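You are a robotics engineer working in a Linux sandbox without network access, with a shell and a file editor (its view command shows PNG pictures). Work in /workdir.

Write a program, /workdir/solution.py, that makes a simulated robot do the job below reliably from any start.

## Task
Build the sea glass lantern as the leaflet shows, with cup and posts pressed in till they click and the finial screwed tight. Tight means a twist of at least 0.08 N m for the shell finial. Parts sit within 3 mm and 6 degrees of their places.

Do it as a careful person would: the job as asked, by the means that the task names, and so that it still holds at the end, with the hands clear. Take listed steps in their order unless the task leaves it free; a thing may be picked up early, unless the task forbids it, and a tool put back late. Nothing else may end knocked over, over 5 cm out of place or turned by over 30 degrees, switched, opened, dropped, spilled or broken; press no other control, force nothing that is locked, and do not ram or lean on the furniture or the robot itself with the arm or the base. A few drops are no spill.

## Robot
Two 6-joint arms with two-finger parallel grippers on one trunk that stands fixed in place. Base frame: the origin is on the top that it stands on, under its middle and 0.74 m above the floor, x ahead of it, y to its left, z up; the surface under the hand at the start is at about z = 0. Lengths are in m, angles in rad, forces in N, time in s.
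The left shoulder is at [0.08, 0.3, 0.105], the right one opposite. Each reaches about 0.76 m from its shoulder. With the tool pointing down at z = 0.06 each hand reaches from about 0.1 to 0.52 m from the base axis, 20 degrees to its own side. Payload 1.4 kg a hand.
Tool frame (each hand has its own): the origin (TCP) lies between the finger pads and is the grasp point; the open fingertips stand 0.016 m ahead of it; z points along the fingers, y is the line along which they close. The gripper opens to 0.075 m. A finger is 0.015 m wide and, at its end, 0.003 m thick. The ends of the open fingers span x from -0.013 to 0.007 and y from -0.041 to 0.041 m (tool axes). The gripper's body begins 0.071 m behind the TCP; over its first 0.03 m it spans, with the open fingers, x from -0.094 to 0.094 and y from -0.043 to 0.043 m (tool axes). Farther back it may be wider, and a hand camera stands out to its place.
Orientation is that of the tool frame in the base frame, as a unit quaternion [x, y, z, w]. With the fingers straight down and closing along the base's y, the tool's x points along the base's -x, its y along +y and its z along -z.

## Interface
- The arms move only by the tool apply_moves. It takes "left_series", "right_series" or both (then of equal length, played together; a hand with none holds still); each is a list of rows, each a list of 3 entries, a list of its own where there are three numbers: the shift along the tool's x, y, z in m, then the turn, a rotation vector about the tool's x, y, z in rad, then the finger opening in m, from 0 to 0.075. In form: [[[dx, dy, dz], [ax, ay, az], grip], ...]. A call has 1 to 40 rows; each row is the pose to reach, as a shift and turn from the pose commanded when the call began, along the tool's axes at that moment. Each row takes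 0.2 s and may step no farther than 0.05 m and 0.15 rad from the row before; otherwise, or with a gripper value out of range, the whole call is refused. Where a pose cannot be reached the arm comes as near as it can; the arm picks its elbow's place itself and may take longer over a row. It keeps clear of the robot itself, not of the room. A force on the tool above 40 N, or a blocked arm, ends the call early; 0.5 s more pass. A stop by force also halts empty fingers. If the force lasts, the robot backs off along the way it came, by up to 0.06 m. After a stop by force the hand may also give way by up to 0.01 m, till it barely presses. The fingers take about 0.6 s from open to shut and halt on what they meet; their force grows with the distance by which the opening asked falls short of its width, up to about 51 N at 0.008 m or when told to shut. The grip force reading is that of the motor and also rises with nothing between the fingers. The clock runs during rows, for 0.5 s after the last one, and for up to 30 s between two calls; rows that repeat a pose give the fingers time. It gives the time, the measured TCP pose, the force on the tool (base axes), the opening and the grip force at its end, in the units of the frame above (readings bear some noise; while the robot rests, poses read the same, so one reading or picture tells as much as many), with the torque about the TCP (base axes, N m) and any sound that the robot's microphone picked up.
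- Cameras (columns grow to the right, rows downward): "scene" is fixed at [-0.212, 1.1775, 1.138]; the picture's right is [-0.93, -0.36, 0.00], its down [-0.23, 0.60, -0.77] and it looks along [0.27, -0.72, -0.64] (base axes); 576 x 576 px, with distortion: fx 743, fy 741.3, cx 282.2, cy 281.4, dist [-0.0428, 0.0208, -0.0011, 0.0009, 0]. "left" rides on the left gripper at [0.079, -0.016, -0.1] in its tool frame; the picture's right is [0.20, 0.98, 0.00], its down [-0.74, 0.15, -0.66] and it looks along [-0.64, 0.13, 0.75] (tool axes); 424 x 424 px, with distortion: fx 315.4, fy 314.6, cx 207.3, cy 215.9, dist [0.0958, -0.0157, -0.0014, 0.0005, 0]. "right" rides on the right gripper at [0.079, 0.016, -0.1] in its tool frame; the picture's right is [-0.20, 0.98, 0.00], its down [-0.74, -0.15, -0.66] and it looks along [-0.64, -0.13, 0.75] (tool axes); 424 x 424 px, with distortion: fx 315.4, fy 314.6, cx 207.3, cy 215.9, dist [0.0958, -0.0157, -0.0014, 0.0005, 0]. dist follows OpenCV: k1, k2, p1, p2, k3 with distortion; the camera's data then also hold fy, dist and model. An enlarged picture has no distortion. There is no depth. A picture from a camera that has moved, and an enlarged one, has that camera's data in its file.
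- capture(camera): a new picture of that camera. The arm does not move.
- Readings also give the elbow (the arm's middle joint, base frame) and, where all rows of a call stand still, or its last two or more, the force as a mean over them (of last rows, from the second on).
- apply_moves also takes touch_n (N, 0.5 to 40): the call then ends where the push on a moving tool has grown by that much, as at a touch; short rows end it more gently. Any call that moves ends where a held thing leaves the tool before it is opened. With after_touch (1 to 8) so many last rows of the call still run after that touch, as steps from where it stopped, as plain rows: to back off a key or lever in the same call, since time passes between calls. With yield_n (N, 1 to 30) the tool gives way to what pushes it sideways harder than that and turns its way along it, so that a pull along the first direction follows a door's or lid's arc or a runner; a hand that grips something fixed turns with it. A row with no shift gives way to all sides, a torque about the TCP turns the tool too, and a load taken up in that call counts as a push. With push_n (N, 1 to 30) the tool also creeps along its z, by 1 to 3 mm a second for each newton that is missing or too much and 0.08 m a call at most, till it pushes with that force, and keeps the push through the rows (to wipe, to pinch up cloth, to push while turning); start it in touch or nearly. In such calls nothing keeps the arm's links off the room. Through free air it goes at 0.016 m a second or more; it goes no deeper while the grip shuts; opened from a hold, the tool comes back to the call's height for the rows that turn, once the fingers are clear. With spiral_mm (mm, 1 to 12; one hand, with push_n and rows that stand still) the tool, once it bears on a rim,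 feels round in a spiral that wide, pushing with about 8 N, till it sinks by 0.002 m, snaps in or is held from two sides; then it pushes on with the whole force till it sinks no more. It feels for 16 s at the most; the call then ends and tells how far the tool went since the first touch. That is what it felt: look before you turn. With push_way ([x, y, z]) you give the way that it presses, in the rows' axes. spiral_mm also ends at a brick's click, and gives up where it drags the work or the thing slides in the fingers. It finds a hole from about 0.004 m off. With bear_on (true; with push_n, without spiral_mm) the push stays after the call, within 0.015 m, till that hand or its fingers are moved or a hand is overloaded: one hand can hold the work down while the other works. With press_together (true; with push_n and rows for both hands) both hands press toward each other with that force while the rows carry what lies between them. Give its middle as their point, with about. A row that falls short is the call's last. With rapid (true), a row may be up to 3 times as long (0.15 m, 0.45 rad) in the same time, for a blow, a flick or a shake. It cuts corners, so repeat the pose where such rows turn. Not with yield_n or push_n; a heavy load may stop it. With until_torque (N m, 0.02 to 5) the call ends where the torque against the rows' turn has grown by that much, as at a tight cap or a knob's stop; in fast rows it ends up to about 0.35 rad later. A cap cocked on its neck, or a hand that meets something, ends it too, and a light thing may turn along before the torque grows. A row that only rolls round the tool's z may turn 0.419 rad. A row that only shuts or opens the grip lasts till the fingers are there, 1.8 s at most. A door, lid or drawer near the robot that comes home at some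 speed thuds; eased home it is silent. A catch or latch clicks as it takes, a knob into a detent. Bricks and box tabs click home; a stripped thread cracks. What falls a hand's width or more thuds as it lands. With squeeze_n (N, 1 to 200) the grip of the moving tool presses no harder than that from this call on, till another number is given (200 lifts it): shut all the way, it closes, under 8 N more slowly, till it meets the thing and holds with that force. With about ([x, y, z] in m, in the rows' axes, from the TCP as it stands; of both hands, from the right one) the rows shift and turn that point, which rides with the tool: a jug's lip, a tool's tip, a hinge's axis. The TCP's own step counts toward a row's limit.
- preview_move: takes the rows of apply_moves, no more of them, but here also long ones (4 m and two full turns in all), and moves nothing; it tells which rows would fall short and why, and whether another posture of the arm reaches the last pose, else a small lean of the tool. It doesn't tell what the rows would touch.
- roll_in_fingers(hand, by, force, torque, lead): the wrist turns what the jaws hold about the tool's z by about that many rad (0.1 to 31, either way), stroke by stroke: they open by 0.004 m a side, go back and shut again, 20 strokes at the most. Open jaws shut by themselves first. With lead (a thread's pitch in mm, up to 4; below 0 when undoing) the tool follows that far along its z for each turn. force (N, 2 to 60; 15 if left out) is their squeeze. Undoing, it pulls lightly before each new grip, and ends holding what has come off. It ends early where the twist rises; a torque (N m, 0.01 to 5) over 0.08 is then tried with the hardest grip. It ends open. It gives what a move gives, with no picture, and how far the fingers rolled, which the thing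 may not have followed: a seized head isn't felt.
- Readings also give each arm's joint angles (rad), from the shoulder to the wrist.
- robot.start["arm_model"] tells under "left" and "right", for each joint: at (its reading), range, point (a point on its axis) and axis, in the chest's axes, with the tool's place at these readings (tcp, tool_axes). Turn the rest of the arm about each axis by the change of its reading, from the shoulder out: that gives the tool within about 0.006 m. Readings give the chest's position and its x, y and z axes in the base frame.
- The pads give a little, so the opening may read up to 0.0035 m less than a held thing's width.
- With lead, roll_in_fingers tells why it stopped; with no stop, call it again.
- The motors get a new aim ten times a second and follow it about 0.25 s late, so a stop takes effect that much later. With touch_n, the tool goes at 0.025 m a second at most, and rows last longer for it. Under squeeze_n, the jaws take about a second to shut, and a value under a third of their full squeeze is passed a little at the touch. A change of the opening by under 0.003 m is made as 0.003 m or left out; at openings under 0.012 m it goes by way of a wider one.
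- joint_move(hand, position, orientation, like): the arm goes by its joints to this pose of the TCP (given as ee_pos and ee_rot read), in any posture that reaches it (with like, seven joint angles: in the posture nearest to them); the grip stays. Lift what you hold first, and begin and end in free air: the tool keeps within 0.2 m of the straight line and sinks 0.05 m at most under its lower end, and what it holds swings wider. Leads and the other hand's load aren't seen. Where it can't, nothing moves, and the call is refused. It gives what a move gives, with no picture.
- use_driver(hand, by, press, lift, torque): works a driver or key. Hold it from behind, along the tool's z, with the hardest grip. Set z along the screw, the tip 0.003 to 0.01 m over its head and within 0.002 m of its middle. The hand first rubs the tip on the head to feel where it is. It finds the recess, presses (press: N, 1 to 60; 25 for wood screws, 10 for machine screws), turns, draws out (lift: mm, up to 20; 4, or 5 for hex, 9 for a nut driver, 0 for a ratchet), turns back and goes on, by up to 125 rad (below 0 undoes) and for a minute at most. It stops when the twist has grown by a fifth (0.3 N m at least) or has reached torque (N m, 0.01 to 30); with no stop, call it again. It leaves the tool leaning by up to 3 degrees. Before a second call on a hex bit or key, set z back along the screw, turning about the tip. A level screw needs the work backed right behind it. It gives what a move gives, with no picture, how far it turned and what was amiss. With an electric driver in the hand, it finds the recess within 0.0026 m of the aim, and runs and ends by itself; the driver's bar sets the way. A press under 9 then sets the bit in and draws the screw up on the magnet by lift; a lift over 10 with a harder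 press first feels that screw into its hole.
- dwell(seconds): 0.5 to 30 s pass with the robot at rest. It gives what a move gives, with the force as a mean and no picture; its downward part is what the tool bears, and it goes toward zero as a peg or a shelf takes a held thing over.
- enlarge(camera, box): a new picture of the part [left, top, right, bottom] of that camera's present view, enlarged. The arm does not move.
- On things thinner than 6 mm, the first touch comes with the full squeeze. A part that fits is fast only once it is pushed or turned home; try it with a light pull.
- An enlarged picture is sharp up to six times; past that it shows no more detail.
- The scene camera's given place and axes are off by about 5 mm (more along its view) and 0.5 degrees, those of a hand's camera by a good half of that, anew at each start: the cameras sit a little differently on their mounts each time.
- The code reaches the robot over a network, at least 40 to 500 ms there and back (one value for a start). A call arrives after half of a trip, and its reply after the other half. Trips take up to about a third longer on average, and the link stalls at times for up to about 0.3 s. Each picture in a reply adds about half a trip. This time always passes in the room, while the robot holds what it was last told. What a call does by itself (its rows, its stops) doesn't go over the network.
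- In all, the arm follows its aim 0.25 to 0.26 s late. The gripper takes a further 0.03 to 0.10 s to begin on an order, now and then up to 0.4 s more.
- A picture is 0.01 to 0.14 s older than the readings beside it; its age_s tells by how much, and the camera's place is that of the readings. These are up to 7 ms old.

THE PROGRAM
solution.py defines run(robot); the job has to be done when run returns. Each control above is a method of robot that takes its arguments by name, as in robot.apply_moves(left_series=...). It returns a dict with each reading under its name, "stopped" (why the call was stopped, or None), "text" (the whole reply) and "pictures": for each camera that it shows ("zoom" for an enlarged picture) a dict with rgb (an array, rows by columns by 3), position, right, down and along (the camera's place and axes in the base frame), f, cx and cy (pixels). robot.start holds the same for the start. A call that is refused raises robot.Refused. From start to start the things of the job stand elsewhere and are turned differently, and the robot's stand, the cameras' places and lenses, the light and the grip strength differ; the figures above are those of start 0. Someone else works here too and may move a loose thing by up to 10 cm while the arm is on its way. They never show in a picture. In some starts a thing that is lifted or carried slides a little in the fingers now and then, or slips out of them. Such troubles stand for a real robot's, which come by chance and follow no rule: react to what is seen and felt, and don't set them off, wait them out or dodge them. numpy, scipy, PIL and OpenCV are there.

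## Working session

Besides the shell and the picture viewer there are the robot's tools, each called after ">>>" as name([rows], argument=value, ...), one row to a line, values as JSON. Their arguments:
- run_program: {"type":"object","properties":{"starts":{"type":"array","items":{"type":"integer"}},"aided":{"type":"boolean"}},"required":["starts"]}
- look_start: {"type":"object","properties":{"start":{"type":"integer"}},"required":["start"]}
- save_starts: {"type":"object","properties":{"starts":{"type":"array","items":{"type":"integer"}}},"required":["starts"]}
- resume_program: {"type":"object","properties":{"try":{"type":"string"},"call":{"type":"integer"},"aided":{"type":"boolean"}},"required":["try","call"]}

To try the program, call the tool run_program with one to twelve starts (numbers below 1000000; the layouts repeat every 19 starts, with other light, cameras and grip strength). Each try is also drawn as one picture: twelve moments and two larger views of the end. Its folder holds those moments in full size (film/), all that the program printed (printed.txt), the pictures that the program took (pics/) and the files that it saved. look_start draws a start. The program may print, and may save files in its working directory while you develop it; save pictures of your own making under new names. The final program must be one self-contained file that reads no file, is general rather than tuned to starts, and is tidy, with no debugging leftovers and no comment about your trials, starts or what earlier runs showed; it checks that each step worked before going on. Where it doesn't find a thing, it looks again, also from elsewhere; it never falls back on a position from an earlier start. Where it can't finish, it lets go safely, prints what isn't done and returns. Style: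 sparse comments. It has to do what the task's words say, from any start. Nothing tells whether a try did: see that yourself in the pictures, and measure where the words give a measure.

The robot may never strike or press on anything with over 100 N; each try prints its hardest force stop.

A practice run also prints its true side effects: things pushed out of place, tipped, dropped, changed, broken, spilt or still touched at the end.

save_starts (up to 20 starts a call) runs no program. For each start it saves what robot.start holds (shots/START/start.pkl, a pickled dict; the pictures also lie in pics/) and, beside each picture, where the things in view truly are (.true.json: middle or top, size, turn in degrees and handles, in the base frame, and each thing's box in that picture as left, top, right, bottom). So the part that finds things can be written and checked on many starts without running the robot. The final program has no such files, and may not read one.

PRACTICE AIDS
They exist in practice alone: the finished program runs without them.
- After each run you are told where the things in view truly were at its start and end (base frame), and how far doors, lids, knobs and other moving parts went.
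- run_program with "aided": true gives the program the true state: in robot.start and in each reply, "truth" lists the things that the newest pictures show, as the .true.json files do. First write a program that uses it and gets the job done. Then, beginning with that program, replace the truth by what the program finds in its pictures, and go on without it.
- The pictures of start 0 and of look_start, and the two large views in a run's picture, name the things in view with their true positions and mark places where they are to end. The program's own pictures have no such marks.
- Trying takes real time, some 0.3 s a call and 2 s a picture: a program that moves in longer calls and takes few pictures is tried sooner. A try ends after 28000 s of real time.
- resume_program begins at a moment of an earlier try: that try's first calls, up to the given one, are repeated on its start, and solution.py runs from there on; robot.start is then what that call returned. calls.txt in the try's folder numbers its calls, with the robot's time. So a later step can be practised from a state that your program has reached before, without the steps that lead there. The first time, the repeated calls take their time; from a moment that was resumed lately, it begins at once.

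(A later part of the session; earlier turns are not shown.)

```bash
cd /workdir && cat src/a_kin.py src/b_shape.py
```

```text
"""Builds the sea glass lantern with two arms, guided by models of its parts that are fitted to the pictures."""
import collections
import itertools
import math

import cv2
import numpy as np
from scipy.sparse.csgraph import dijkstra
from scipy.spatial import ConvexHull, cKDTree
from scipy.spatial.transform import Rotation

HANDS = ('left', 'right')
UP = np.array([0.0, 0.0, 1.0])


# ---------------------------------------------------------------- geometry

def unit(v):
    v = np.asarray(v, float)
    return v / np.maximum(np.linalg.norm(v, axis=-1, keepdims=True), 1e-12)


def turn(vector):
    return cv2.Rodrigues(np.asarray(vector, float))[0]


def turn_vector(R):
    return Rotation.from_matrix(R).as_rotvec()


def axis_turn(axis, angle):
    angle = np.asarray(angle, float)
    R = np.zeros(angle.shape + (3, 3))
    i, j = (axis + 1) % 3, (axis + 2) % 3
    R[..., axis, axis] = 1
    R[..., i, i] = R[..., j, j] = np.cos(angle)
    R[..., j, i] = np.sin(angle)
    R[..., i, j] = -np.sin(angle)
    return R


def pose(p=(0, 0, 0), R=None):
    p = np.asarray(p, float)
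    R = np.eye(3) if R is None else R
    T = np.zeros(np.broadcast_shapes(p.shape[:-1], R.shape[:-2]) + (4, 4))
    T[..., :3, :3], T[..., :3, 3], T[..., 3, 3] = R, p, 1
    return T


def flat_pose(x, y, z=0.0, yaw=0.0):
    return pose((x, y, z), axis_turn(2, yaw))


def inverse(T):
    R = np.swapaxes(T[..., :3, :3], -1, -2)
    return pose(-(R @ T[..., :3, 3:])[..., 0], R)


def apply(T, points):
    return np.asarray(points, float) @ np.swapaxes(T[..., :3, :3], -1, -2) + (T[:3, 3] if T.ndim == 2 else T[..., None, :3, 3])


def shifted(T, by):
    T = T.copy()
    T[..., :3, 3] += by
    return T


def nudged(T, step):
    """The pose T, shifted and turned about its own origin along the outer axes."""
    return pose(T[:3, 3] + step[:3], turn(step[3:]) @ T[:3, :3])


def difference(A, B):
    """The step that takes pose B to pose A."""
    return np.r_[A[:3, 3] - B[:3, 3], turn_vector(A[:3, :3] @ B[:3, :3].T)]


def yaw_of(T):
    return math.atan2(T[1, 0] - T[0, 1], T[0, 0] + T[1, 1])


def tilt_of(T):
    return math.acos(np.clip(T[2, 2], -1, 1))


def wrap(angle, period=2 * math.pi):
    return (angle + period / 2) % period - period / 2


def down_tool(heading, tilt):
    """Tool axes: fingers down and leaning by tilt toward the heading, closing across the heading."""
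    return axis_turn(2, heading) @ axis_turn(1, -np.asarray(tilt, float)) @ DOWN


# ---------------------------------------------------------------- arms

DOWN = np.diag([-1.0, 1.0, -1.0])
FOOT = {'left': np.array([0.06, 0.3, 0.0]), 'right': np.array([0.06, -0.3, 0.0])}
SHOULDER = np.array([0.02, 0.0, 0.105])
UPPER_ARM = np.array([0.0, 0.0, 0.264])
FOREARM = np.array([0.245, 0.0, 0.06])
WRIST = np.array([0.0, 0.0, -0.074])
WRIST_TO_TCP = np.array([0.044, 0.0, 0.1663])
JOINT_LOW = np.array([-2.58, -1.535, 0.035, -1.535, -1.535, -2.059])
JOINT_HIGH = np.array([2.58, 2.059, 3.054, 1.535, 1.535, 2.059])
LIMIT_ROOM = 0.03
LINK_MASSES = ((1, 1, 1.2, (0, 0, 0.158)), (2, 2, 0.9, (0.122, 0, 0.03)), (3, 3, 0.45, (0.05, 0, -0.05)),
               (5, 5, 0.9, (-0.044, 0, -0.1)))


def links(q):
    """Frames of the turret, upper arm, forearm, wrist, hand and tool, from the arm's foot."""
    q = np.asarray(q, float)
    R0 = axis_turn(2, q[..., 0])
    R1 = R0 @ axis_turn(1, q[..., 1])
    R2 = R1 @ axis_turn(1, q[..., 2] - math.pi / 2)
    R3 = R2 @ axis_turn(1, q[..., 3] - math.pi / 2)
    R4 = R3 @ axis_turn(0, q[..., 4])
    R5 = R4 @ axis_turn(2, q[..., 5]) @ DOWN
    shoulder = R0 @ SHOULDER
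    elbow = shoulder + R1 @ UPPER_ARM
    wrist = elbow + R2 @ FOREARM
    centre = wrist + R3 @ WRIST
    return [pose(R=R0), pose(shoulder, R1), pose(elbow, R2), pose(wrist, R3), pose(centre, R4), pose(centre + R5 @ WRIST_TO_TCP, R5)]


def joint_lines(frames):
    """A point on each joint's axis, and the axis."""
    which = ((0, 2), (1, 1), (2, 1), (3, 1), (4, 0), (4, 2))
    return (np.stack([frames[k][..., :3, 3] for k, _ in which], -2),
            np.stack([frames[k][..., :3, axis] for k, axis in which], -2))


def gravity_load(q):
    """The torque that the arm's weight puts on each joint."""
    frames = links(q)
    points, axes = joint_lines(frames)
    load = np.zeros(np.shape(q))
    for link, last_joint, mass, middle in LINK_MASSES:
        lever = apply(frames[link], [middle]) - points
        load[..., :last_joint + 1] += (np.cross(lever, -9.81 * mass * UP) * axes).sum(-1)[..., :last_joint + 1]
    return load


class Arm:
    """An arm whose foot and joint angles differ from its readings by the given errors."""

    def __init__(self, hand, foot_error=(0,) * 6, offsets=0.0):
        self.hand, self.foot = hand, nudged(pose(FOOT[hand]), np.asarray(foot_error, float))
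        self.low, self.high = JOINT_LOW + offsets, JOINT_HIGH + offsets

    def links(self, q):
        return [self.foot @ frame for frame in links(q)]

    def forward(self, q):
        return self.foot @ links(q)[-1]

    def reach(self, T):
        """Joint angles for tool poses, and the room that is left to the nearest limit (below 0: out of reach)."""
        T = inverse(self.foot) @ T
        R = T[..., :3, :3]
        centre = T[..., :3, 3] - R @ WRIST_TO_TCP
        q0 = np.arctan2(centre[..., 1], centre[..., 0])
        M = axis_turn(2, -q0) @ R @ DOWN
        pitch = np.arctan2(M[..., 0, 2], M[..., 2, 2])
        q4 = np.arcsin(np.clip(-M[..., 1, 2], -1, 1))
        q5 = np.arctan2(M[..., 1, 0], M[..., 1, 1])
        radius = np.hypot(centre[..., 0], centre[..., 1])
        x = radius - SHOULDER[0] - WRIST[2] * np.sin(pitch)
        z = centre[..., 2] - SHOULDER[2] - WRIST[2] * np.cos(pitch)
        a, b = UPPER_ARM[2], np.linalg.norm(FOREARM)
        bend = np.arccos(np.clip((x * x + z * z - a * a - b * b) / (2 * a * b), -1, 1))
        q1 = np.arctan2(x, z) - np.arctan2(b * np.sin(bend), a + b * np.cos(bend))
        q2 = bend + math.atan2(FOREARM[2], FOREARM[0])
        q = np.stack([q0, q1, q2, wrap(pitch + math.pi - q1 - q2), q4, q5], -1)
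        room = np.minimum(q - self.low, self.high - q).min(-1)
        return q, np.minimum(room, np.minimum(bend - 0.3, (radius - 0.07) * 10)) - LIMIT_ROOM

    def solve(self, T):
        return self.reach(T)[0]

    def jacobian(self, q, point):
        points, axes = joint_lines(self.links(q))
        return np.c_[np.cross(axes, point - points), axes].T


AS_READ = {hand: Arm(hand) for hand in HANDS}


def joint_reading(reply, hand):
    return AS_READ[hand].solve(pose(reply[hand + '_ee_pos'], Rotation.from_quat(reply[hand + '_ee_rot']).as_matrix()))


# ---------------------------------------------------------------- shapes

class Solid:
    """A convex solid, given by its corners."""

    def __init__(self, *corners):
        self.corners = np.vstack(corners).astype(float)
        planes = ConvexHull(self.corners).equations
        self.planes = planes[np.unique(planes.round(5) + 0.0, axis=0, return_index=True)[1]]
        self.middle = (self.corners.min(0) + self.corners.max(0)) / 2
        self.radius = np.linalg.norm(self.corners - self.middle, axis=1).max()

    def distance(self, points):
        return (points @ self.planes[:, :3].T + self.planes[:, 3]).max(-1)

    def hides(self, points, eye, grow):
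        """Which of the points the solid hides from the eye."""
        near = passes_near(points, eye, self.middle, self.radius + 2 * abs(grow))
        if near.any():
            height = points[near] @ self.planes[:, :3].T + self.planes[:, 3] - grow
            slope = (eye - points[near]) @ self.planes[:, :3].T
            at = -height / np.where(np.abs(slope) < 1e-12, 1e-12, slope)
            enter = np.where(slope <= -1e-12, at, 0).max(1)
            leave = np.where(slope > -1e-12, at, 1).min(1)
            near[near] = np.maximum(enter, 0) < np.minimum(leave, 1)
        return near


def passes_near(points, eye, middle, radius):
    rays = eye - points
    along = np.clip(((middle - points) * rays).sum(-1) / (rays * rays).sum(-1), 0, 1)
    return np.linalg.norm(points + along[..., None] * rays - middle, axis=-1) < radius


def box(x, y, z):
    return Solid(list(itertools.product(x, y, z)))


def rectangle(half_x, half_y, z, x=0.0, y=0.0):
    return np.array([(x + a * half_x, y + b * half_y, z) for a, b in ((1, 1), (-1, 1), (-1, -1), (1, -1))])


def square(half, z, x=0.0, y=0.0):
    return rectangle(half, half, z, x, y)


def circle(radius, z, n=16):
    a = np.arange(n) * 2 * math.pi / n
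    return np.c_[radius * np.cos(a), radius * np.sin(a), np.full(n, z)]


def turned(profile, n=24):
    return Solid(*[circle(r, z, n) for r, z in profile])


def walls(profile):
    return [a + b for a, b in zip(profile, profile[1:])]


def loop(points):
    return list(zip(points, np.roll(points, -1, 0)))


def cage(*levels):
    """The edges of a stack of polygons."""
    return [e for level in levels for e in loop(level)] + [e for a, b in zip(levels, levels[1:]) for e in zip(a, b)]


def quarters(*points):
    return [np.vstack(points) @ axis_turn(2, k * math.pi / 2).T for k in range(4)]


def along_edges(edges, lengths, gap):
    """Evenly spread points on edges, and the edge of each."""
    counts = np.clip(np.round(lengths / gap), 1, 60).astype(int)
    edge = np.repeat(np.arange(len(edges)), counts)
    share = (np.arange(len(edge)) - np.repeat(np.cumsum(counts) - counts, counts) + 0.5) / counts[edge]
    return edges[edge, 0] + (edges[edge, 1] - edges[edge, 0]) * share[:, None], edge


class Shape:
    """Solids that hide, a hull that collides, and the edges that show in a picture."""

    def __init__(self, solids, edges=(), rings=(), cones=(), hull=None, period=math.pi / 2):
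        self.solids, self.hull, self.cones, self.period = list(solids), list(hull or solids), list(cones), period
        ring_edges = [e for r, z in rings for e in loop(circle(r * 1.001, z, 36 if r > 0.005 else 12))]
        self.edges = np.array(list(edges) + ring_edges).reshape(-1, 2, 3)
        self.corners = np.vstack([s.corners for s in self.hull])
        self.middle = (self.corners.min(0) + self.corners.max(0)) / 2
        self.radius = np.linalg.norm(self.corners - self.middle, axis=1).max()
        self.skin = self.spread_over_hull(300)

    def spread_over_hull(self, count):
        faces = np.vstack([s.corners[ConvexHull(s.corners).simplices] for s in self.hull])
        area = np.linalg.norm(np.cross(faces[:, 1] - faces[:, 0], faces[:, 2] - faces[:, 0]), axis=1)
        random = np.random.default_rng(0)
        chosen = faces[random.choice(len(faces), count, p=area / area.sum())]
        return (chosen * random.dirichlet(np.ones(3), count)[..., None]).sum(1)

    def edges_from(self, eye):
        """The edges, with the outlines that the round walls have from this eye."""
        outlines = []
        for r0, z0, r1, z1 in self.cones:
            cosine = (r0 + (r1 - r0) * (eye[2] - z0) / (z1 - z0)) / max(math.hypot(*eye[:2]), 1e-6)
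            if abs(cosine) < 1:
                for a in math.atan2(eye[1], eye[0]) + np.array([-1, 1]) * math.acos(cosine):
                    outlines.append([(r * math.cos(a), r * math.sin(a), z) for r, z in ((r0, z0), (r1, z1))])
        return np.vstack([self.edges, np.reshape(outlines, (-1, 2, 3))])

    def hides(self, points, eye, grow=-0.0002):
        hidden = passes_near(points, eye, self.middle, self.radius + 2 * abs(grow))
        if hidden.any():
            hidden[hidden] = np.any([solid.hides(points[hidden], eye, grow) for solid in self.solids], 0)
        return hidden

    def distance(self, points):
        return np.min([s.distance(points) for s in self.hull], 0)


# ---------------------------------------------------------------- the kit

BASE_TOP = 0.026
PITCH = 0.048
SOCKET = 0.0105
SOCKET_FLOOR = 0.012
POST_SHOULDER = 0.114
POST_LENGTH = 0.124
PANE_HALF = 0.0435
PANE_HEIGHT = 0.098
FRAME_HEIGHT = 0.012
ROOF_EAVE = 0.0095
ROOF_TOP = 0.0505
STUD_TIP = 0.0585
CUP_FLOOR = 0.011
CUP_HEIGHT = 0.024


def base_shape():
    pin = [(0.00375, BASE_TOP), (0.00375, 0.0318), (0.0026, 0.033)]
    solids = [box((-0.07, 0.07), (-0.07, 0.07), (0.002, SOCKET_FLOOR)), turned(pin, 12)]
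    for strip in ((-0.07, -PITCH - SOCKET), (SOCKET - PITCH, PITCH - SOCKET), (PITCH + SOCKET, 0.07)):
        solids += [box(strip, (-0.07, 0.07), (0.002, BASE_TOP)), box((-0.07, 0.07), strip, (0.002, BASE_TOP))]
    edges = cage(square(0.07, 0.002), square(0.07, BASE_TOP))
    for x, y, _ in square(PITCH, 0):
        edges += loop(square(SOCKET, BASE_TOP, x, y))
    return Shape(solids, edges, cones=walls(pin), hull=[box((-0.07, 0.07), (-0.07, 0.07), (0, BASE_TOP)), solids[1]])


def post_shape():
    pin = [(0.0029, 0.112), (0.0029, 0.121), (0.0012, POST_LENGTH)]
    middle = (0.00597, 0.00597)
    bars = quarters(square(0.00403, BASE_TOP - SOCKET_FLOOR, *middle), square(0.00403, 0.11, *middle), square(0.00262, POST_SHOULDER, *middle))
    foot = [square(0.01, 0), square(0.01, BASE_TOP - SOCKET_FLOOR)]
    edges = loop(foot[0]) + list(zip(*foot))
    for bar in bars:
        edges += list(zip(bar[[0, 1, 3]], bar[[4, 5, 7]])) + cage(bar[4:8], bar[8:])
    solids = [box((-0.004, 0.004), (-0.004, 0.004), (0, 0.112)), turned(pin, 12), Solid(*foot)] + [Solid(bar) for bar in bars]
    return Shape(solids, edges, cones=walls(pin), hull=[Solid(square(0.01, 0), square(0.01, POST_SHOULDER)), solids[1]])


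def pane_shape():
    half = [(PANE_HALF - 0.003, 0), (PANE_HALF, 0.003), (PANE_HALF, PANE_HEIGHT - 0.003), (PANE_HALF - 0.003, PANE_HEIGHT)]
    faces = [np.array([(x, y, z) for x, z in half + [(-x, z) for x, z in half[::-1]]]) for y in (-0.0015, 0.0015)]
    return Shape([Solid(*faces)], loop(faces[0]) + loop(faces[1]), period=math.pi)


def frame_shape():
    bars = quarters(list(itertools.product((0.0392, 0.061), (-0.061, 0.061), (0, FRAME_HEIGHT))))
    edges = [e for half in (0.0392, 0.061) for e in cage(square(half, 0), square(half, FRAME_HEIGHT))]
    for x, y, _ in square(PITCH, 0):
        edges += loop(square(0.00365, FRAME_HEIGHT, x, y))
    return Shape([Solid(bar) for bar in bars], edges)


def roof_shape():
    levels = [square(0.055, ROOF_EAVE), square(0.017, 0.0307), square(0.017, ROOF_TOP)]
    stud = [(0.0029, ROOF_TOP), (0.0029, STUD_TIP)]
    solids = [Solid(*levels[:2]), Solid(*levels[1:]), turned(stud, 12), Solid(square(0.037, 0), square(0.038, ROOF_EAVE))]
    return Shape(solids, cage(*levels), rings=stud, cones=walls(stud))


def cup_shape():
    outer, inner = circle(0.0235, 0, 18), circle(0.0223, 0, 18)
    wall = [(0.0235, 0.009), (0.0235, CUP_HEIGHT)]
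    foot = turned([(0.0115, 0), (0.0115, 0.009)])
    solids = [foot, turned([wall[0], (0.0235, CUP_FLOOR)])]
    solids += [Solid([p + z * UP for p in (outer[k], outer[k - 1], inner[k], inner[k - 1]) for _, z in wall]) for k in range(18)]
    return Shape(solids, rings=wall + [(0.022, CUP_HEIGHT), (0.0115, 0)], cones=walls(wall), hull=[foot, turned(wall)], period=0)


def candle_shape():
    wall = [(0.02, 0.0008), (0.02, 0.0492)]
    return Shape([turned(wall, 36)], rings=wall, cones=walls(wall), period=0)


def finial_shape():
    collar = [(0.0125, 0), (0.0125, 0.011)]
    shell = [(0.0124, 0.011), (0.0138, 0.0145), (0.0138, 0.0222), (0.0014, 0.044)]
    return Shape([turned(collar), turned(shell)], rings=collar + [(0.0041, 0), shell[2]], cones=walls(collar) + walls(shell), period=0)


def block_shape(half_x, half_y, height):
    levels = [rectangle(half_x, half_y, z) for z in (0, height)]
    return Shape([Solid(*levels)], cage(*levels), period=math.pi)


def leaflet_shape():
    sheet = np.array([(-0.0965, 0.21, 0), (-0.0965, -0.21, 0), (0.0965, -0.21, 0.265), (0.0965, 0.21, 0.265)])
    return Shape([Solid(sheet, rectangle(0.0965, 0.21, 0))], loop(sheet), period=2 * math.pi)


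SHAPES = {'base': base_shape(), 'post': post_shape(), 'pane': pane_shape(), 'frame': frame_shape(), 'roof': roof_shape(),
          'cup': cup_shape(), 'candle': candle_shape(), 'finial': finial_shape(), 'leaflet': leaflet_shape(),
          'post block': block_shape(0.1, 0.03, 0.028), 'pane block': block_shape(0.085, 0.052, 0.026)}
RACKS = {'post block': ('post', [flat_pose(x, 0, 0.008) for x in (-0.075, -0.025, 0.025, 0.075)]),
         'pane block': ('pane', [flat_pose(x, 0, 0.008, math.pi / 2) for x in (-0.06, -0.02, 0.02, 0.06)])}
```

```bash
cd /workdir && cat src/c_world.py src/d_see.py
```

```text
# ---------------------------------------------------------------- the robot's own body

# Sections of a finger: z, back edge x, inner face y, outer face y.
FINGER_SECTIONS = np.array([(0.016, -0.006, 0.0, 0.003), (-0.005, -0.023, 0.0005, 0.007), (-0.038, -0.05, 0.002, 0.018),
                            (-0.058, -0.094, 0.003, 0.024)])
FINGER_FRONT = 0.007


def finger_shape():
    levels = [list(itertools.product((back, FINGER_FRONT), (inner, outer), (z,))) for z, back, inner, outer in FINGER_SECTIONS]
    return Shape([Solid(*levels[:3]), Solid(*levels[2:])])


def finger_balls():
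    balls = []
    for z in (0.0143, 0.009, 0.003, -0.004, -0.012, -0.022, -0.034, -0.046, -0.056):
        back, inner, outer = (np.interp(-z, -FINGER_SECTIONS[:, 0], FINGER_SECTIONS[:, k]) for k in (1, 2, 3))
        r = (outer - inner) / 2
        for x in np.linspace(back + r, FINGER_FRONT - r, int((FINGER_FRONT - back) / (1.6 * r + 0.004)) + 2):
            balls.append((x, inner + r, z, r))
    return np.array(balls)


def rod(start, end, radius, count):
    return np.c_[np.linspace(start, end, count), np.full(count, radius)]


FINGER, FINGER_BALLS = finger_shape(), finger_balls()
PALM = Shape([box((-0.094, 0.009), (-0.07, 0.07), (-0.085, -0.056))])
LINK_BALLS = {
    1: np.vstack([rod((0, 0, 0), (0, 0, 0.2), 0.045, 5), rod((0, 0, 0.264), (0, 0, 0.264), 0.056, 1)]),
    2: np.vstack([rod((0.04, 0, 0.05), (0.245, 0, 0.06), 0.044, 6)]),
    3: np.vstack([rod((0.045, 0, -0.074), (0.075, 0, -0.074), 0.041, 2), rod((0.04, 0, -0.025), (0.04, 0, -0.025), 0.042, 1)]),
    5: np.vstack([rod((-0.044, 0, -0.105), (-0.044, 0, -0.17), 0.035, 3), rod((-0.005, 0, -0.122), (0.06, 0, -0.122), 0.017, 4),
                  rod((-0.08, 0, -0.097), (-0.08, 0, -0.097), 0.02, 1)]
                 + [rod((-0.083, y, -0.074), (-0.004, y, -0.074), 0.016, 5) for y in (-0.031, 0, 0.031)])}
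POLE = np.vstack([rod((0, 0, 0.0), (0, 0, 0.075), 0.062, 3), rod((0, 0, 0.085), (-0.22, 0, 0.62), 0.035, 16)])
UPPER_ARM_BALLS = len(LINK_BALLS[1])
HAND_BALLS = UPPER_ARM_BALLS + len(LINK_BALLS[2]) + len(LINK_BALLS[3])


def arm_balls(arm, q, gap):
    """Middles and radii of balls that fill the arm, from the shoulder to the fingertips."""
    frames = arm.links(q)
    camera = (0.085, -0.017 if arm.hand == 'left' else 0.017, -0.107, 0.027)
    finger = FINGER_BALLS + (0, gap / 2, 0, 0)
    groups = dict(LINK_BALLS)
    groups[5] = np.vstack([groups[5], camera, finger, finger * (1, -1, 1, 1)])
    return (np.concatenate([apply(frames[k], balls[:, :3]) for k, balls in groups.items()], -2),
            np.concatenate([balls[:, 3] for balls in groups.values()]))


# ---------------------------------------------------------------- what is known of the world

DEGREE = math.pi / 180
PLAY = np.array([0.0025, 0, 0, 0, 0, 0.0007])
# The errors of an arm: joint offsets, stray errors that change with posture, sag for each N m, and the place of its foot.
ARM_ERRORS = np.array([np.zeros(6), np.zeros(6), [0, 0.0012, 0.0017, 0.0052, 0.01, 0.005], [0, 0, 0, 0, -0.012, 0]])
ARM_SPREAD = np.array([[0.008, 0.008, 0.009, 0.048, 0.028, 0.04], [0.0022, 0.0022, 0.0026, 0.0034, 0.0034, 0.0034],
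                       [0, 0.0003, 0.0003, 0.002, 0.003, 0.003], [0.025, 0.015, 0.01, 0.004, 0.006, 0]])
ARM_TERMS = {'left': np.arange(24).reshape(4, 6), 'right': np.arange(24, 48).reshape(4, 6)}
BODY_COUNT = 24


def spread(shift, height, tilt, yaw):
    return np.array([shift, shift, height, tilt * DEGREE, tilt * DEGREE, yaw * DEGREE])


def twists(point, axes):
    return np.block([[axes, np.cross(point, axes.T).T], [np.zeros((3, 3)), axes]])


class Body:
    """A camera or a thing. Its pose is held relative to its parent: the table (None), a hand or another body."""

    def __init__(self, kind, slot):
        self.kind, self.slot, self.shape = kind, slot, SHAPES.get(kind)
        self.parent, self.anchor, self.colour = None, None, kind

    def __str__(self):
        return self.kind if self.colour == self.kind else f'{self.colour} {self.kind}'


class World:
    """One Kalman filter over the errors of both arms, the mounts of the cameras and the poses of all things."""

    def __init__(self, start):
        size = 48 + 6 * BODY_COUNT
        self.x, self.P, self.bodies = np.zeros(size), np.zeros((size, size)), []
        self.q = {hand: joint_reading(start, hand) for hand in HANDS}
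        self.gap = {hand: start[hand + '_finger_gap'] for hand in HANDS}
        self.wall = -0.47
        self.play = {hand: np.zeros(6) for hand in HANDS}
        self.cameras = {camera: self.add('camera') for camera in HANDS + ('scene',)}
        self.put(self.cameras['scene'], camera_pose(start['pictures']['scene']), spread(0.006, 0.015, 0.5, 0.5))
        for hand, terms in ARM_TERMS.items():
            self.x[terms], self.P[terms, terms] = ARM_ERRORS, ARM_SPREAD ** 2
            tool = AS_READ[hand].forward(self.q[hand])
            self.put(self.cameras[hand], inverse(tool) @ camera_pose(start['pictures'][hand]), spread(0.002, 0.004, 0.3, 0.3), hand)
            # The readings are truest in the resting posture.
            self.x, self.P = self.corrected(self.x, self.P, self.slopes(hand, tool[:3, 3]), tool[:3, 3] - self.pose(hand)[:3, 3],
                                            np.full(3, 0.002 ** -2))

    def add(self, kind):
        first = 48 + 6 * len(self.bodies)
        self.bodies.append(Body(kind, slice(first, first + 6)))
        return self.bodies[-1]

    def things(self):
        return [body for body in self.bodies if body.shape and body.anchor is not None]

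    def children(self, parent):
        return [body for body in self.things() if body.parent == parent]

    def family(self, body):
        return [body] + self.children(body)

    def put(self, body, local, sigmas, parent=None, about=None):
        """Set a pose in the parent's frame afresh; the sigmas hold along the body's own axes, or those of about."""
        body.parent, body.anchor = parent, local.copy()
        self.x[body.slot], self.P[body.slot], self.P[:, body.slot] = 0, 0, 0
        self.doubt(body, sigmas, about)

    def doubt(self, body, sigmas, about=None):
        local = self.local(body)
        about = local if about is None else about
        A = np.zeros((6, 6))
        A[:3, :3] = A[3:, 3:] = about[:3, :3]
        A[:3, 3:] = np.cross(about[:3, :3].T, local[:3, 3] - about[:3, 3]).T
        self.P[body.slot, body.slot] += (A * sigmas ** 2) @ A.T

    def local(self, body):
        return nudged(body.anchor, self.x[body.slot])

    def arm(self, hand):
        return Arm(hand, self.x[ARM_TERMS[hand][3]], self.x[ARM_TERMS[hand][0]])

    def joint_errors(self, hand, q):
        offsets, stray, sag, _ = self.x[ARM_TERMS[hand]]
        return offsets + stray + sag * gravity_load(q)

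    def joints(self, hand):
        """The joint angles as they truly are."""
        return self.q[hand] + self.joint_errors(hand, self.q[hand]) + self.play[hand]

    def note_joints(self, hand, q, by_way_of=()):
        """Take new readings. The farther the arm has gone, the less is still known of its stray errors."""
        for step in np.diff([self.q[hand], *by_way_of, q], axis=0):
            self.play[hand] = np.clip(self.play[hand] - step, -PLAY, PLAY)
        moved = np.abs(q - self.q[hand])
        keep = math.exp(-np.linalg.norm(moved) / 0.7) * (1 - 0.2 * np.minimum(moved / 0.01, 1))
        terms = ARM_TERMS[hand][1]
        self.x[terms] *= keep
        self.P[terms] *= keep[:, None]
        self.P[:, terms] *= keep
        self.P[terms, terms] += (1 - keep ** 2) * ARM_SPREAD[1] ** 2
        self.q[hand] = q

    def pose(self, node):
        if node is None:
            return np.eye(4)
        return self.arm(node).forward(self.joints(node)) if node in HANDS else self.pose(node.parent) @ self.local(node)

    def motion(self, node):
        """The pose of a hand or body, and its twist about the origin for a change in each term of the state."""
        G = np.zeros((6, len(self.x)))
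        if node is None:
            return np.eye(4), G
        if node in HANDS:
            arm, q = self.arm(node), self.joints(node)
            J = arm.jacobian(q, np.zeros(3))
            G[:, ARM_TERMS[node].ravel()] = np.c_[J, J, J * gravity_load(q), twists(arm.foot[:3, 3], np.eye(3))]
            return arm.forward(q), G
        above, G = self.motion(node.parent)
        T = above @ self.local(node)
        G[:, node.slot] = twists(T[:3, 3], above[:3, :3])
        return T, G

    def slopes(self, node, point):
        """How a point that rides on a hand or body moves with each term of the state."""
        G = self.motion(node)[1]
        return G[:3] + np.cross(G[3:].T, point).T

    def doubt_between(self, a, b, point):
        """The largest level doubt of where a point of a lies on b, and its direction."""
        J = (self.slopes(a, point) - self.slopes(b, point))[:2]
        values, vectors = np.linalg.eigh(J @ self.P @ J.T)
        return math.sqrt(values[1]), np.r_[vectors[:, 1], 0]

    def corrected(self, x0, P, slopes, misses, weights):
        """One step of the iterated update from the prior x0, P; gives the new state and its covariance."""
        used = np.flatnonzero(slopes.any(0))
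        J = slopes[:, used]
        H = J.T @ (J * weights[:, None])
        gain = np.linalg.solve(np.eye(len(used)) + P[np.ix_(used, used)] @ H, P[used]).T
        x = x0 + gain @ (J.T @ (weights * misses) + H @ (self.x - x0)[used])
        P = P - gain @ H @ P[used]
        return x, (P + P.T) / 2

    def balls(self, hand):
        return np.column_stack(arm_balls(self.arm(hand), self.joints(hand), self.gap[hand]))

    def hidden(self, points, camera, eye, but=(), hands=HANDS):
        """Which points the robot, or things other than those named, hide from a camera at eye."""
        hidden = np.zeros(len(points), bool)
        covers = [(body.shape, self.pose(body), -0.0002) for body in self.things() if body not in but]
        balls = [POLE]
        for hand in hands:
            tool = self.pose(hand)
            for side in (1, -1):
                finger = tool @ pose((0, side * self.gap[hand] / 2, 0), np.diag([1.0, side, 1.0]))
                covers.append((FINGER, finger, 0.0015))
            if hand == camera:
                covers.append((PALM, tool, 0.0))
            else:
                balls.append(self.balls(hand)[:-2 * len(FINGER_BALLS)])
        for shape, T, grow in covers:
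            back = inverse(T)
            hidden |= shape.hides(apply(back, points), apply(back, eye), grow)
        balls = np.vstack(balls)
        return hidden | passes_near(points[:, None], eye, balls[:, :3], balls[:, 3]).any(1)


# ---------------------------------------------------------------- pictures

BINS = 8
EDGE_CONTRAST = 0.3


def camera_pose(data):
    u, _, v = np.linalg.svd(np.array([data['right'], data['down'], data['along']], float).T)
    return pose(data['position'], u @ v)


def edge_worth(gradient):
    return gradient ** 2 / (gradient ** 2 + EDGE_CONTRAST ** 2)


class Picture:
    """A picture without distortion."""

    def __init__(self, camera, data):
        self.camera, self.f, self.centre = camera, data['f'], np.array([data['cx'], data['cy']])
        self.rgb = np.asarray(data['rgb'])
        self.size = np.array(self.rgb.shape[1::-1])
        if 'dist' in data:
            K = np.array([[self.f, 0, data['cx']], [0, data['fy'], data['cy']], [0, 0, 1]])
            even = np.array([K[0], [0, self.f, data['cy']], K[2]])
            maps = cv2.initUndistortRectifyMap(K, np.asarray(data['dist'], float), None, even, tuple(self.size), cv2.CV_32FC1)
            self.rgb = cv2.remap(self.rgb, *maps, cv2.INTER_CUBIC, borderMode=cv2.BORDER_REPLICATE)
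        self.tone = cv2.GaussianBlur(np.sqrt(self.rgb.astype(np.float32) + 4), (0, 0), 0.7)
        self.maps = {}

    def pixels(self, eye, points):
        seen = apply(inverse(eye), points)
        return seen[..., :2] / np.maximum(seen[..., 2:], 1e-3) * self.f + self.centre

    def rays(self, eye, pixels):
        pixels = np.atleast_2d(pixels)
        return np.c_[(pixels - self.centre) / self.f, np.ones(len(pixels))] @ eye[:3, :3].T

    def shows(self, pixels, border=4):
        return ((pixels > border) & (pixels < self.size - 1 - border)).all(-1)

    def edges_across(self, pixels, normals, reach, count=4):
        """Offsets and worth of the strongest edges on the lines through the pixels."""
        steps = np.arange(-reach - 1, reach + 2)[:, None]
        profile = 0
        for side in (-1.5, 0, 1.5):
            at = (pixels[:, None] + steps * normals[:, None] + side * (normals[:, ::-1] * (1, -1))[:, None]).astype(np.float32)
            profile = profile + cv2.remap(self.tone, at, None, cv2.INTER_LINEAR, borderMode=cv2.BORDER_REPLICATE) / 3
        gradient = np.linalg.norm(profile[:, 2:] - profile[:, :-2], axis=2) / 2
        a, b, c = gradient[:, :-2], gradient[:, 1:-1], gradient[:, 2:]
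        peaks = np.where((b > a) & (b >= c), b, 0)
        offsets = np.arange(1 - reach, reach) + np.clip(0.5 * (a - c) / np.minimum(a - 2 * b + c, -1e-6), -0.5, 0.5)
        best = np.argsort(-peaks, 1)[:, :count]
        return np.take_along_axis(offsets, best, 1), edge_worth(np.take_along_axis(peaks, best, 1))

    def edge_maps(self, cell):
        """For each direction, how clearly an edge runs near each cell of the shrunken picture."""
        if cell not in self.maps:
            tone = cv2.resize(self.tone, None, fx=1 / cell, fy=1 / cell, interpolation=cv2.INTER_AREA)
            gx, gy = cv2.Sobel(tone, -1, 1, 0, scale=1 / 8), cv2.Sobel(tone, -1, 0, 1, scale=1 / 8)
            xx, xy, yy = (gx * gx).sum(2), (gx * gy).sum(2), (gy * gy).sum(2)
            maps = []
            for a in np.arange(BINS) * math.pi / BINS:
                across = xx * math.cos(a) ** 2 + xy * math.sin(2 * a) + yy * math.sin(a) ** 2
                worth = across / (across + EDGE_CONTRAST ** 2) * (across > 0.8 * (xx + yy))
                maps.append(cv2.GaussianBlur(worth.astype(np.float32), (0, 0), 1.0))
            self.maps[cell] = np.minimum(np.array(maps) * 1.3, 1)
        return self.maps[cell]

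    def shift_scores(self, outlines, cell, window):
        """For each outline (pixels, normals), how well it lies on edges at every shift within the window."""
        n = int(window / cell) + 1
        maps = np.pad((self.edge_maps(cell) * 255).astype(np.uint8), ((0, 0), (2 * n + 1,) * 2, (2 * n + 1,) * 2), constant_values=25)
        patches = np.lib.stride_tricks.sliding_window_view(maps, (2 * n + 1, 2 * n + 1), (1, 2))
        scores = []
        for pixels, normals in outlines:
            at = np.clip(np.round((pixels + 0.5) / cell - 0.5).astype(int) + n + 1, 0, np.array(patches.shape[2:0:-1]) - 1)
            direction = np.round(np.arctan2(normals[:, 1], normals[:, 0]) / math.pi * BINS).astype(int) % BINS
            scores.append(patches[direction, at[:, 1], at[:, 0]].sum(0, dtype=np.float32) / (255 * max(len(at), 20)))
        return np.array(scores), np.stack(np.meshgrid(*[np.arange(-n, n + 1) * cell] * 2), -1)


def outline(picture, eye, shape, T, gap, border=4):
    """Points on the edges of a shape that face the camera, in its own frame, with their pixels and normals."""
    local_eye = apply(inverse(T), eye[:3, 3])
    edges = shape.edges_from(local_eye)
    edges = edges[(apply(inverse(eye) @ T, edges)[..., 2] > 0.02).all(1)]
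    ends = picture.pixels(eye, apply(T, edges))
    lengths = np.linalg.norm(ends[:, 1] - ends[:, 0], axis=1)
    points, edge = along_edges(edges, lengths, gap)
    pixels = picture.pixels(eye, apply(T, points))
    keep = picture.shows(pixels, border) & ((np.arange(len(edge)) * 0.618034) % 1 < lengths[edge] / gap)
    keep[keep] = ~shape.hides(points[keep], local_eye)
    return points[keep], pixels[keep], (unit(ends[:, 1] - ends[:, 0])[:, ::-1] * (-1, 1))[edge[keep]]


class Sight:
    """The edges of some bodies, as a picture should show them."""

    def __init__(self, world, picture, bodies, gap, border=4):
        self.world, self.picture, self.bodies = world, picture, bodies
        eye = world.pose(world.cameras[picture.camera])
        poses = [world.pose(body) for body in bodies]
        parts = [outline(picture, eye, body.shape, T, gap, border) for body, T in zip(bodies, poses)]
        owner = np.concatenate([np.full(len(part[0]), k) for k, part in enumerate(parts)])
        points, pixels, normals = (np.vstack(column) for column in zip(*parts))
        placed = np.vstack([apply(T, part[0]) for T, part in zip(poses, parts)])
        seen = ~world.hidden(placed, picture.camera, eye[:3, 3], bodies)
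        for k, (body, T) in enumerate(zip(bodies, poses)):
            rest = seen & (owner != k)
            seen[rest] = ~body.shape.hides(apply(inverse(T), placed[rest]), apply(inverse(T), eye[:3, 3]))
        self.owner, self.points, self.pixels, self.normals = owner[seen], points[seen], pixels[seen], normals[seen]
        self.scale = picture.f / np.linalg.norm(placed[seen] - eye[:3, 3], axis=1)

    def __len__(self):
        return len(self.points)

    def project(self):
        """Where the points lie for the present state, and how they move with each of its terms."""
        eye, eye_motion = self.world.motion(self.world.cameras[self.picture.camera])
        pixels, slopes = np.zeros((len(self), 2)), np.zeros((len(self), 2, len(self.world.x)))
        for k in np.unique(self.owner):
            T, motion = self.world.motion(self.bodies[k])
            mine = self.owner == k
            points = apply(T, self.points[mine])
            seen = apply(inverse(eye), points)
            flat = seen[:, :2] / seen[:, 2:]
            pull = (eye[:3, :2].T - flat[..., None] * eye[:3, 2]) * self.picture.f / seen[:, 2, None, None]
            pixels[mine] = flat * self.picture.f + self.picture.centre
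            slopes[mine] = np.concatenate([pull, np.cross(points[:, None], pull)], 2) @ (motion - eye_motion)
        return pixels, slopes


def align(world, picture, bodies):
    """Search as widely as the state is in doubt, and move it to where the bodies' edges meet the picture's."""
    P = world.P
    for _ in range(3):
        sight = Sight(world, picture, bodies, 8, -10)
        if len(sight) < 12:
            return
        some = np.unique(np.linspace(0, len(sight) - 1, 220).astype(int))
        pixels, slopes = (a[some] for a in sight.project())
        used = np.flatnonzero(slopes.any((0, 1)))
        values, vectors = np.linalg.eigh(P[np.ix_(used, used)])
        moves = slopes[..., used] @ (vectors * np.sqrt(np.maximum(values, 0)))
        mean = moves.mean(0)
        shift_doubt = mean @ mean.T + np.eye(2) * 4
        window = min(3.2 * math.sqrt(shift_doubt.diagonal().max()) + 2, 160)
        modes, sizes, _ = np.linalg.svd((moves - mean).reshape(2 * len(some), -1), full_matrices=False)
        modes, sizes = (modes * sizes).T[:4].reshape(-1, len(some), 2), sizes[:4] / math.sqrt(len(some))
        for cell in (1, 1.5, 2, 3, 4):
            halves = np.round(sizes / cell * 1.0).astype(int)
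            if np.prod(2 * halves + 1) * (window / cell) ** 2 < 45000:
                break
        halves = np.minimum(halves, (4, 2, 1, 0)[:len(halves)])
        grid = np.array(list(itertools.product(*[np.arange(-h, h + 1) * 2.4 / (h + 0.5) for h in halves])))
        guesses = pixels + np.tensordot(grid, modes, 1)
        scores, shifts = picture.shift_scores([(guess, sight.normals[some]) for guess in guesses], cell, window)
        scores -= 0.004 * ((grid ** 2).sum(1)[:, None, None] + (shifts @ np.linalg.inv(shift_doubt) * shifts).sum(2))
        k, row, column = np.unravel_index(scores.argmax(), scores.shape)
        weights = np.full(2 * len(some), 2.0 / len(some) / cell ** 2)
        x0 = world.x
        for _ in range(2):
            world.x, narrowed = world.corrected(x0, P, slopes.reshape(len(weights), -1), (guesses[k] + shifts[row, column] - pixels).ravel(), weights)
            pixels, slopes = (a[some] for a in sight.project())
        P = narrowed
        if cell < 2:
            return


def fit(world, picture, bodies, x0):
    """Lay the bodies' edges on the picture's. Gives the new covariance, and each body's share of edges met and count."""
    for reach, blur in ((7, 2.5), (4, 1.3), (3, 0.8)):
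        sight = Sight(world, picture, bodies, 5)
        if len(sight) < 12:
            return world.P, np.zeros(len(bodies)), np.zeros(len(bodies))
        offsets, worth = picture.edges_across(sight.pixels, sight.normals, reach)
        for _ in range(3):
            pixels, slopes = sight.project()
            misses = offsets - ((pixels - sight.pixels) * sight.normals).sum(1)[:, None]
            odds = worth * np.exp(-misses ** 2 / (2 * (blur ** 2 + (0.0001 * sight.scale[:, None]) ** 2)))
            odds /= odds.sum(1, keepdims=True) + 0.1
            met = odds.sum(1)
            totals = np.bincount(sight.owner, met, len(bodies))
            weights = met * np.minimum(1, 20 / (totals + 1e-9))[sight.owner] / (0.6 ** 2 + (0.00012 * sight.scale) ** 2)
            world.x, P = world.corrected(x0, world.P, np.einsum('nij,ni->nj', slopes, sight.normals),
                                         (odds * misses).sum(1) / (met + 1e-9), weights)
    counts = np.bincount(sight.owner, minlength=len(bodies))
    return P, np.bincount(sight.owner, met > 0.5, len(bodies)) / np.maximum(counts, 1), counts


def observe(world, picture, bodies, least=0.7, fewest=25):
    """Update the world from a picture. True if the bodies were seen, False if they should have been, else None."""
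    x0 = world.x
    if len(Sight(world, picture, bodies, 5)) < fewest:
        return None
    align(world, picture, bodies)
    P, shares, counts = fit(world, picture, bodies, x0)
    doubt = np.sqrt(world.P.diagonal()) + 1e-9
    surprise = (world.x - x0) / doubt @ np.linalg.solve(world.P / np.outer(doubt, doubt) + 1e-9 * np.eye(len(x0)), (world.x - x0) / doubt)
    world.last = (bodies[0].kind, shares @ counts / max(counts.sum(), 1), counts.sum(), surprise)  # DEBUG
    if counts.sum() >= 0.8 * fewest and shares @ counts > least * counts.sum() and surprise < 60:
        world.P = P
        return True
    world.x = x0
    return False
```

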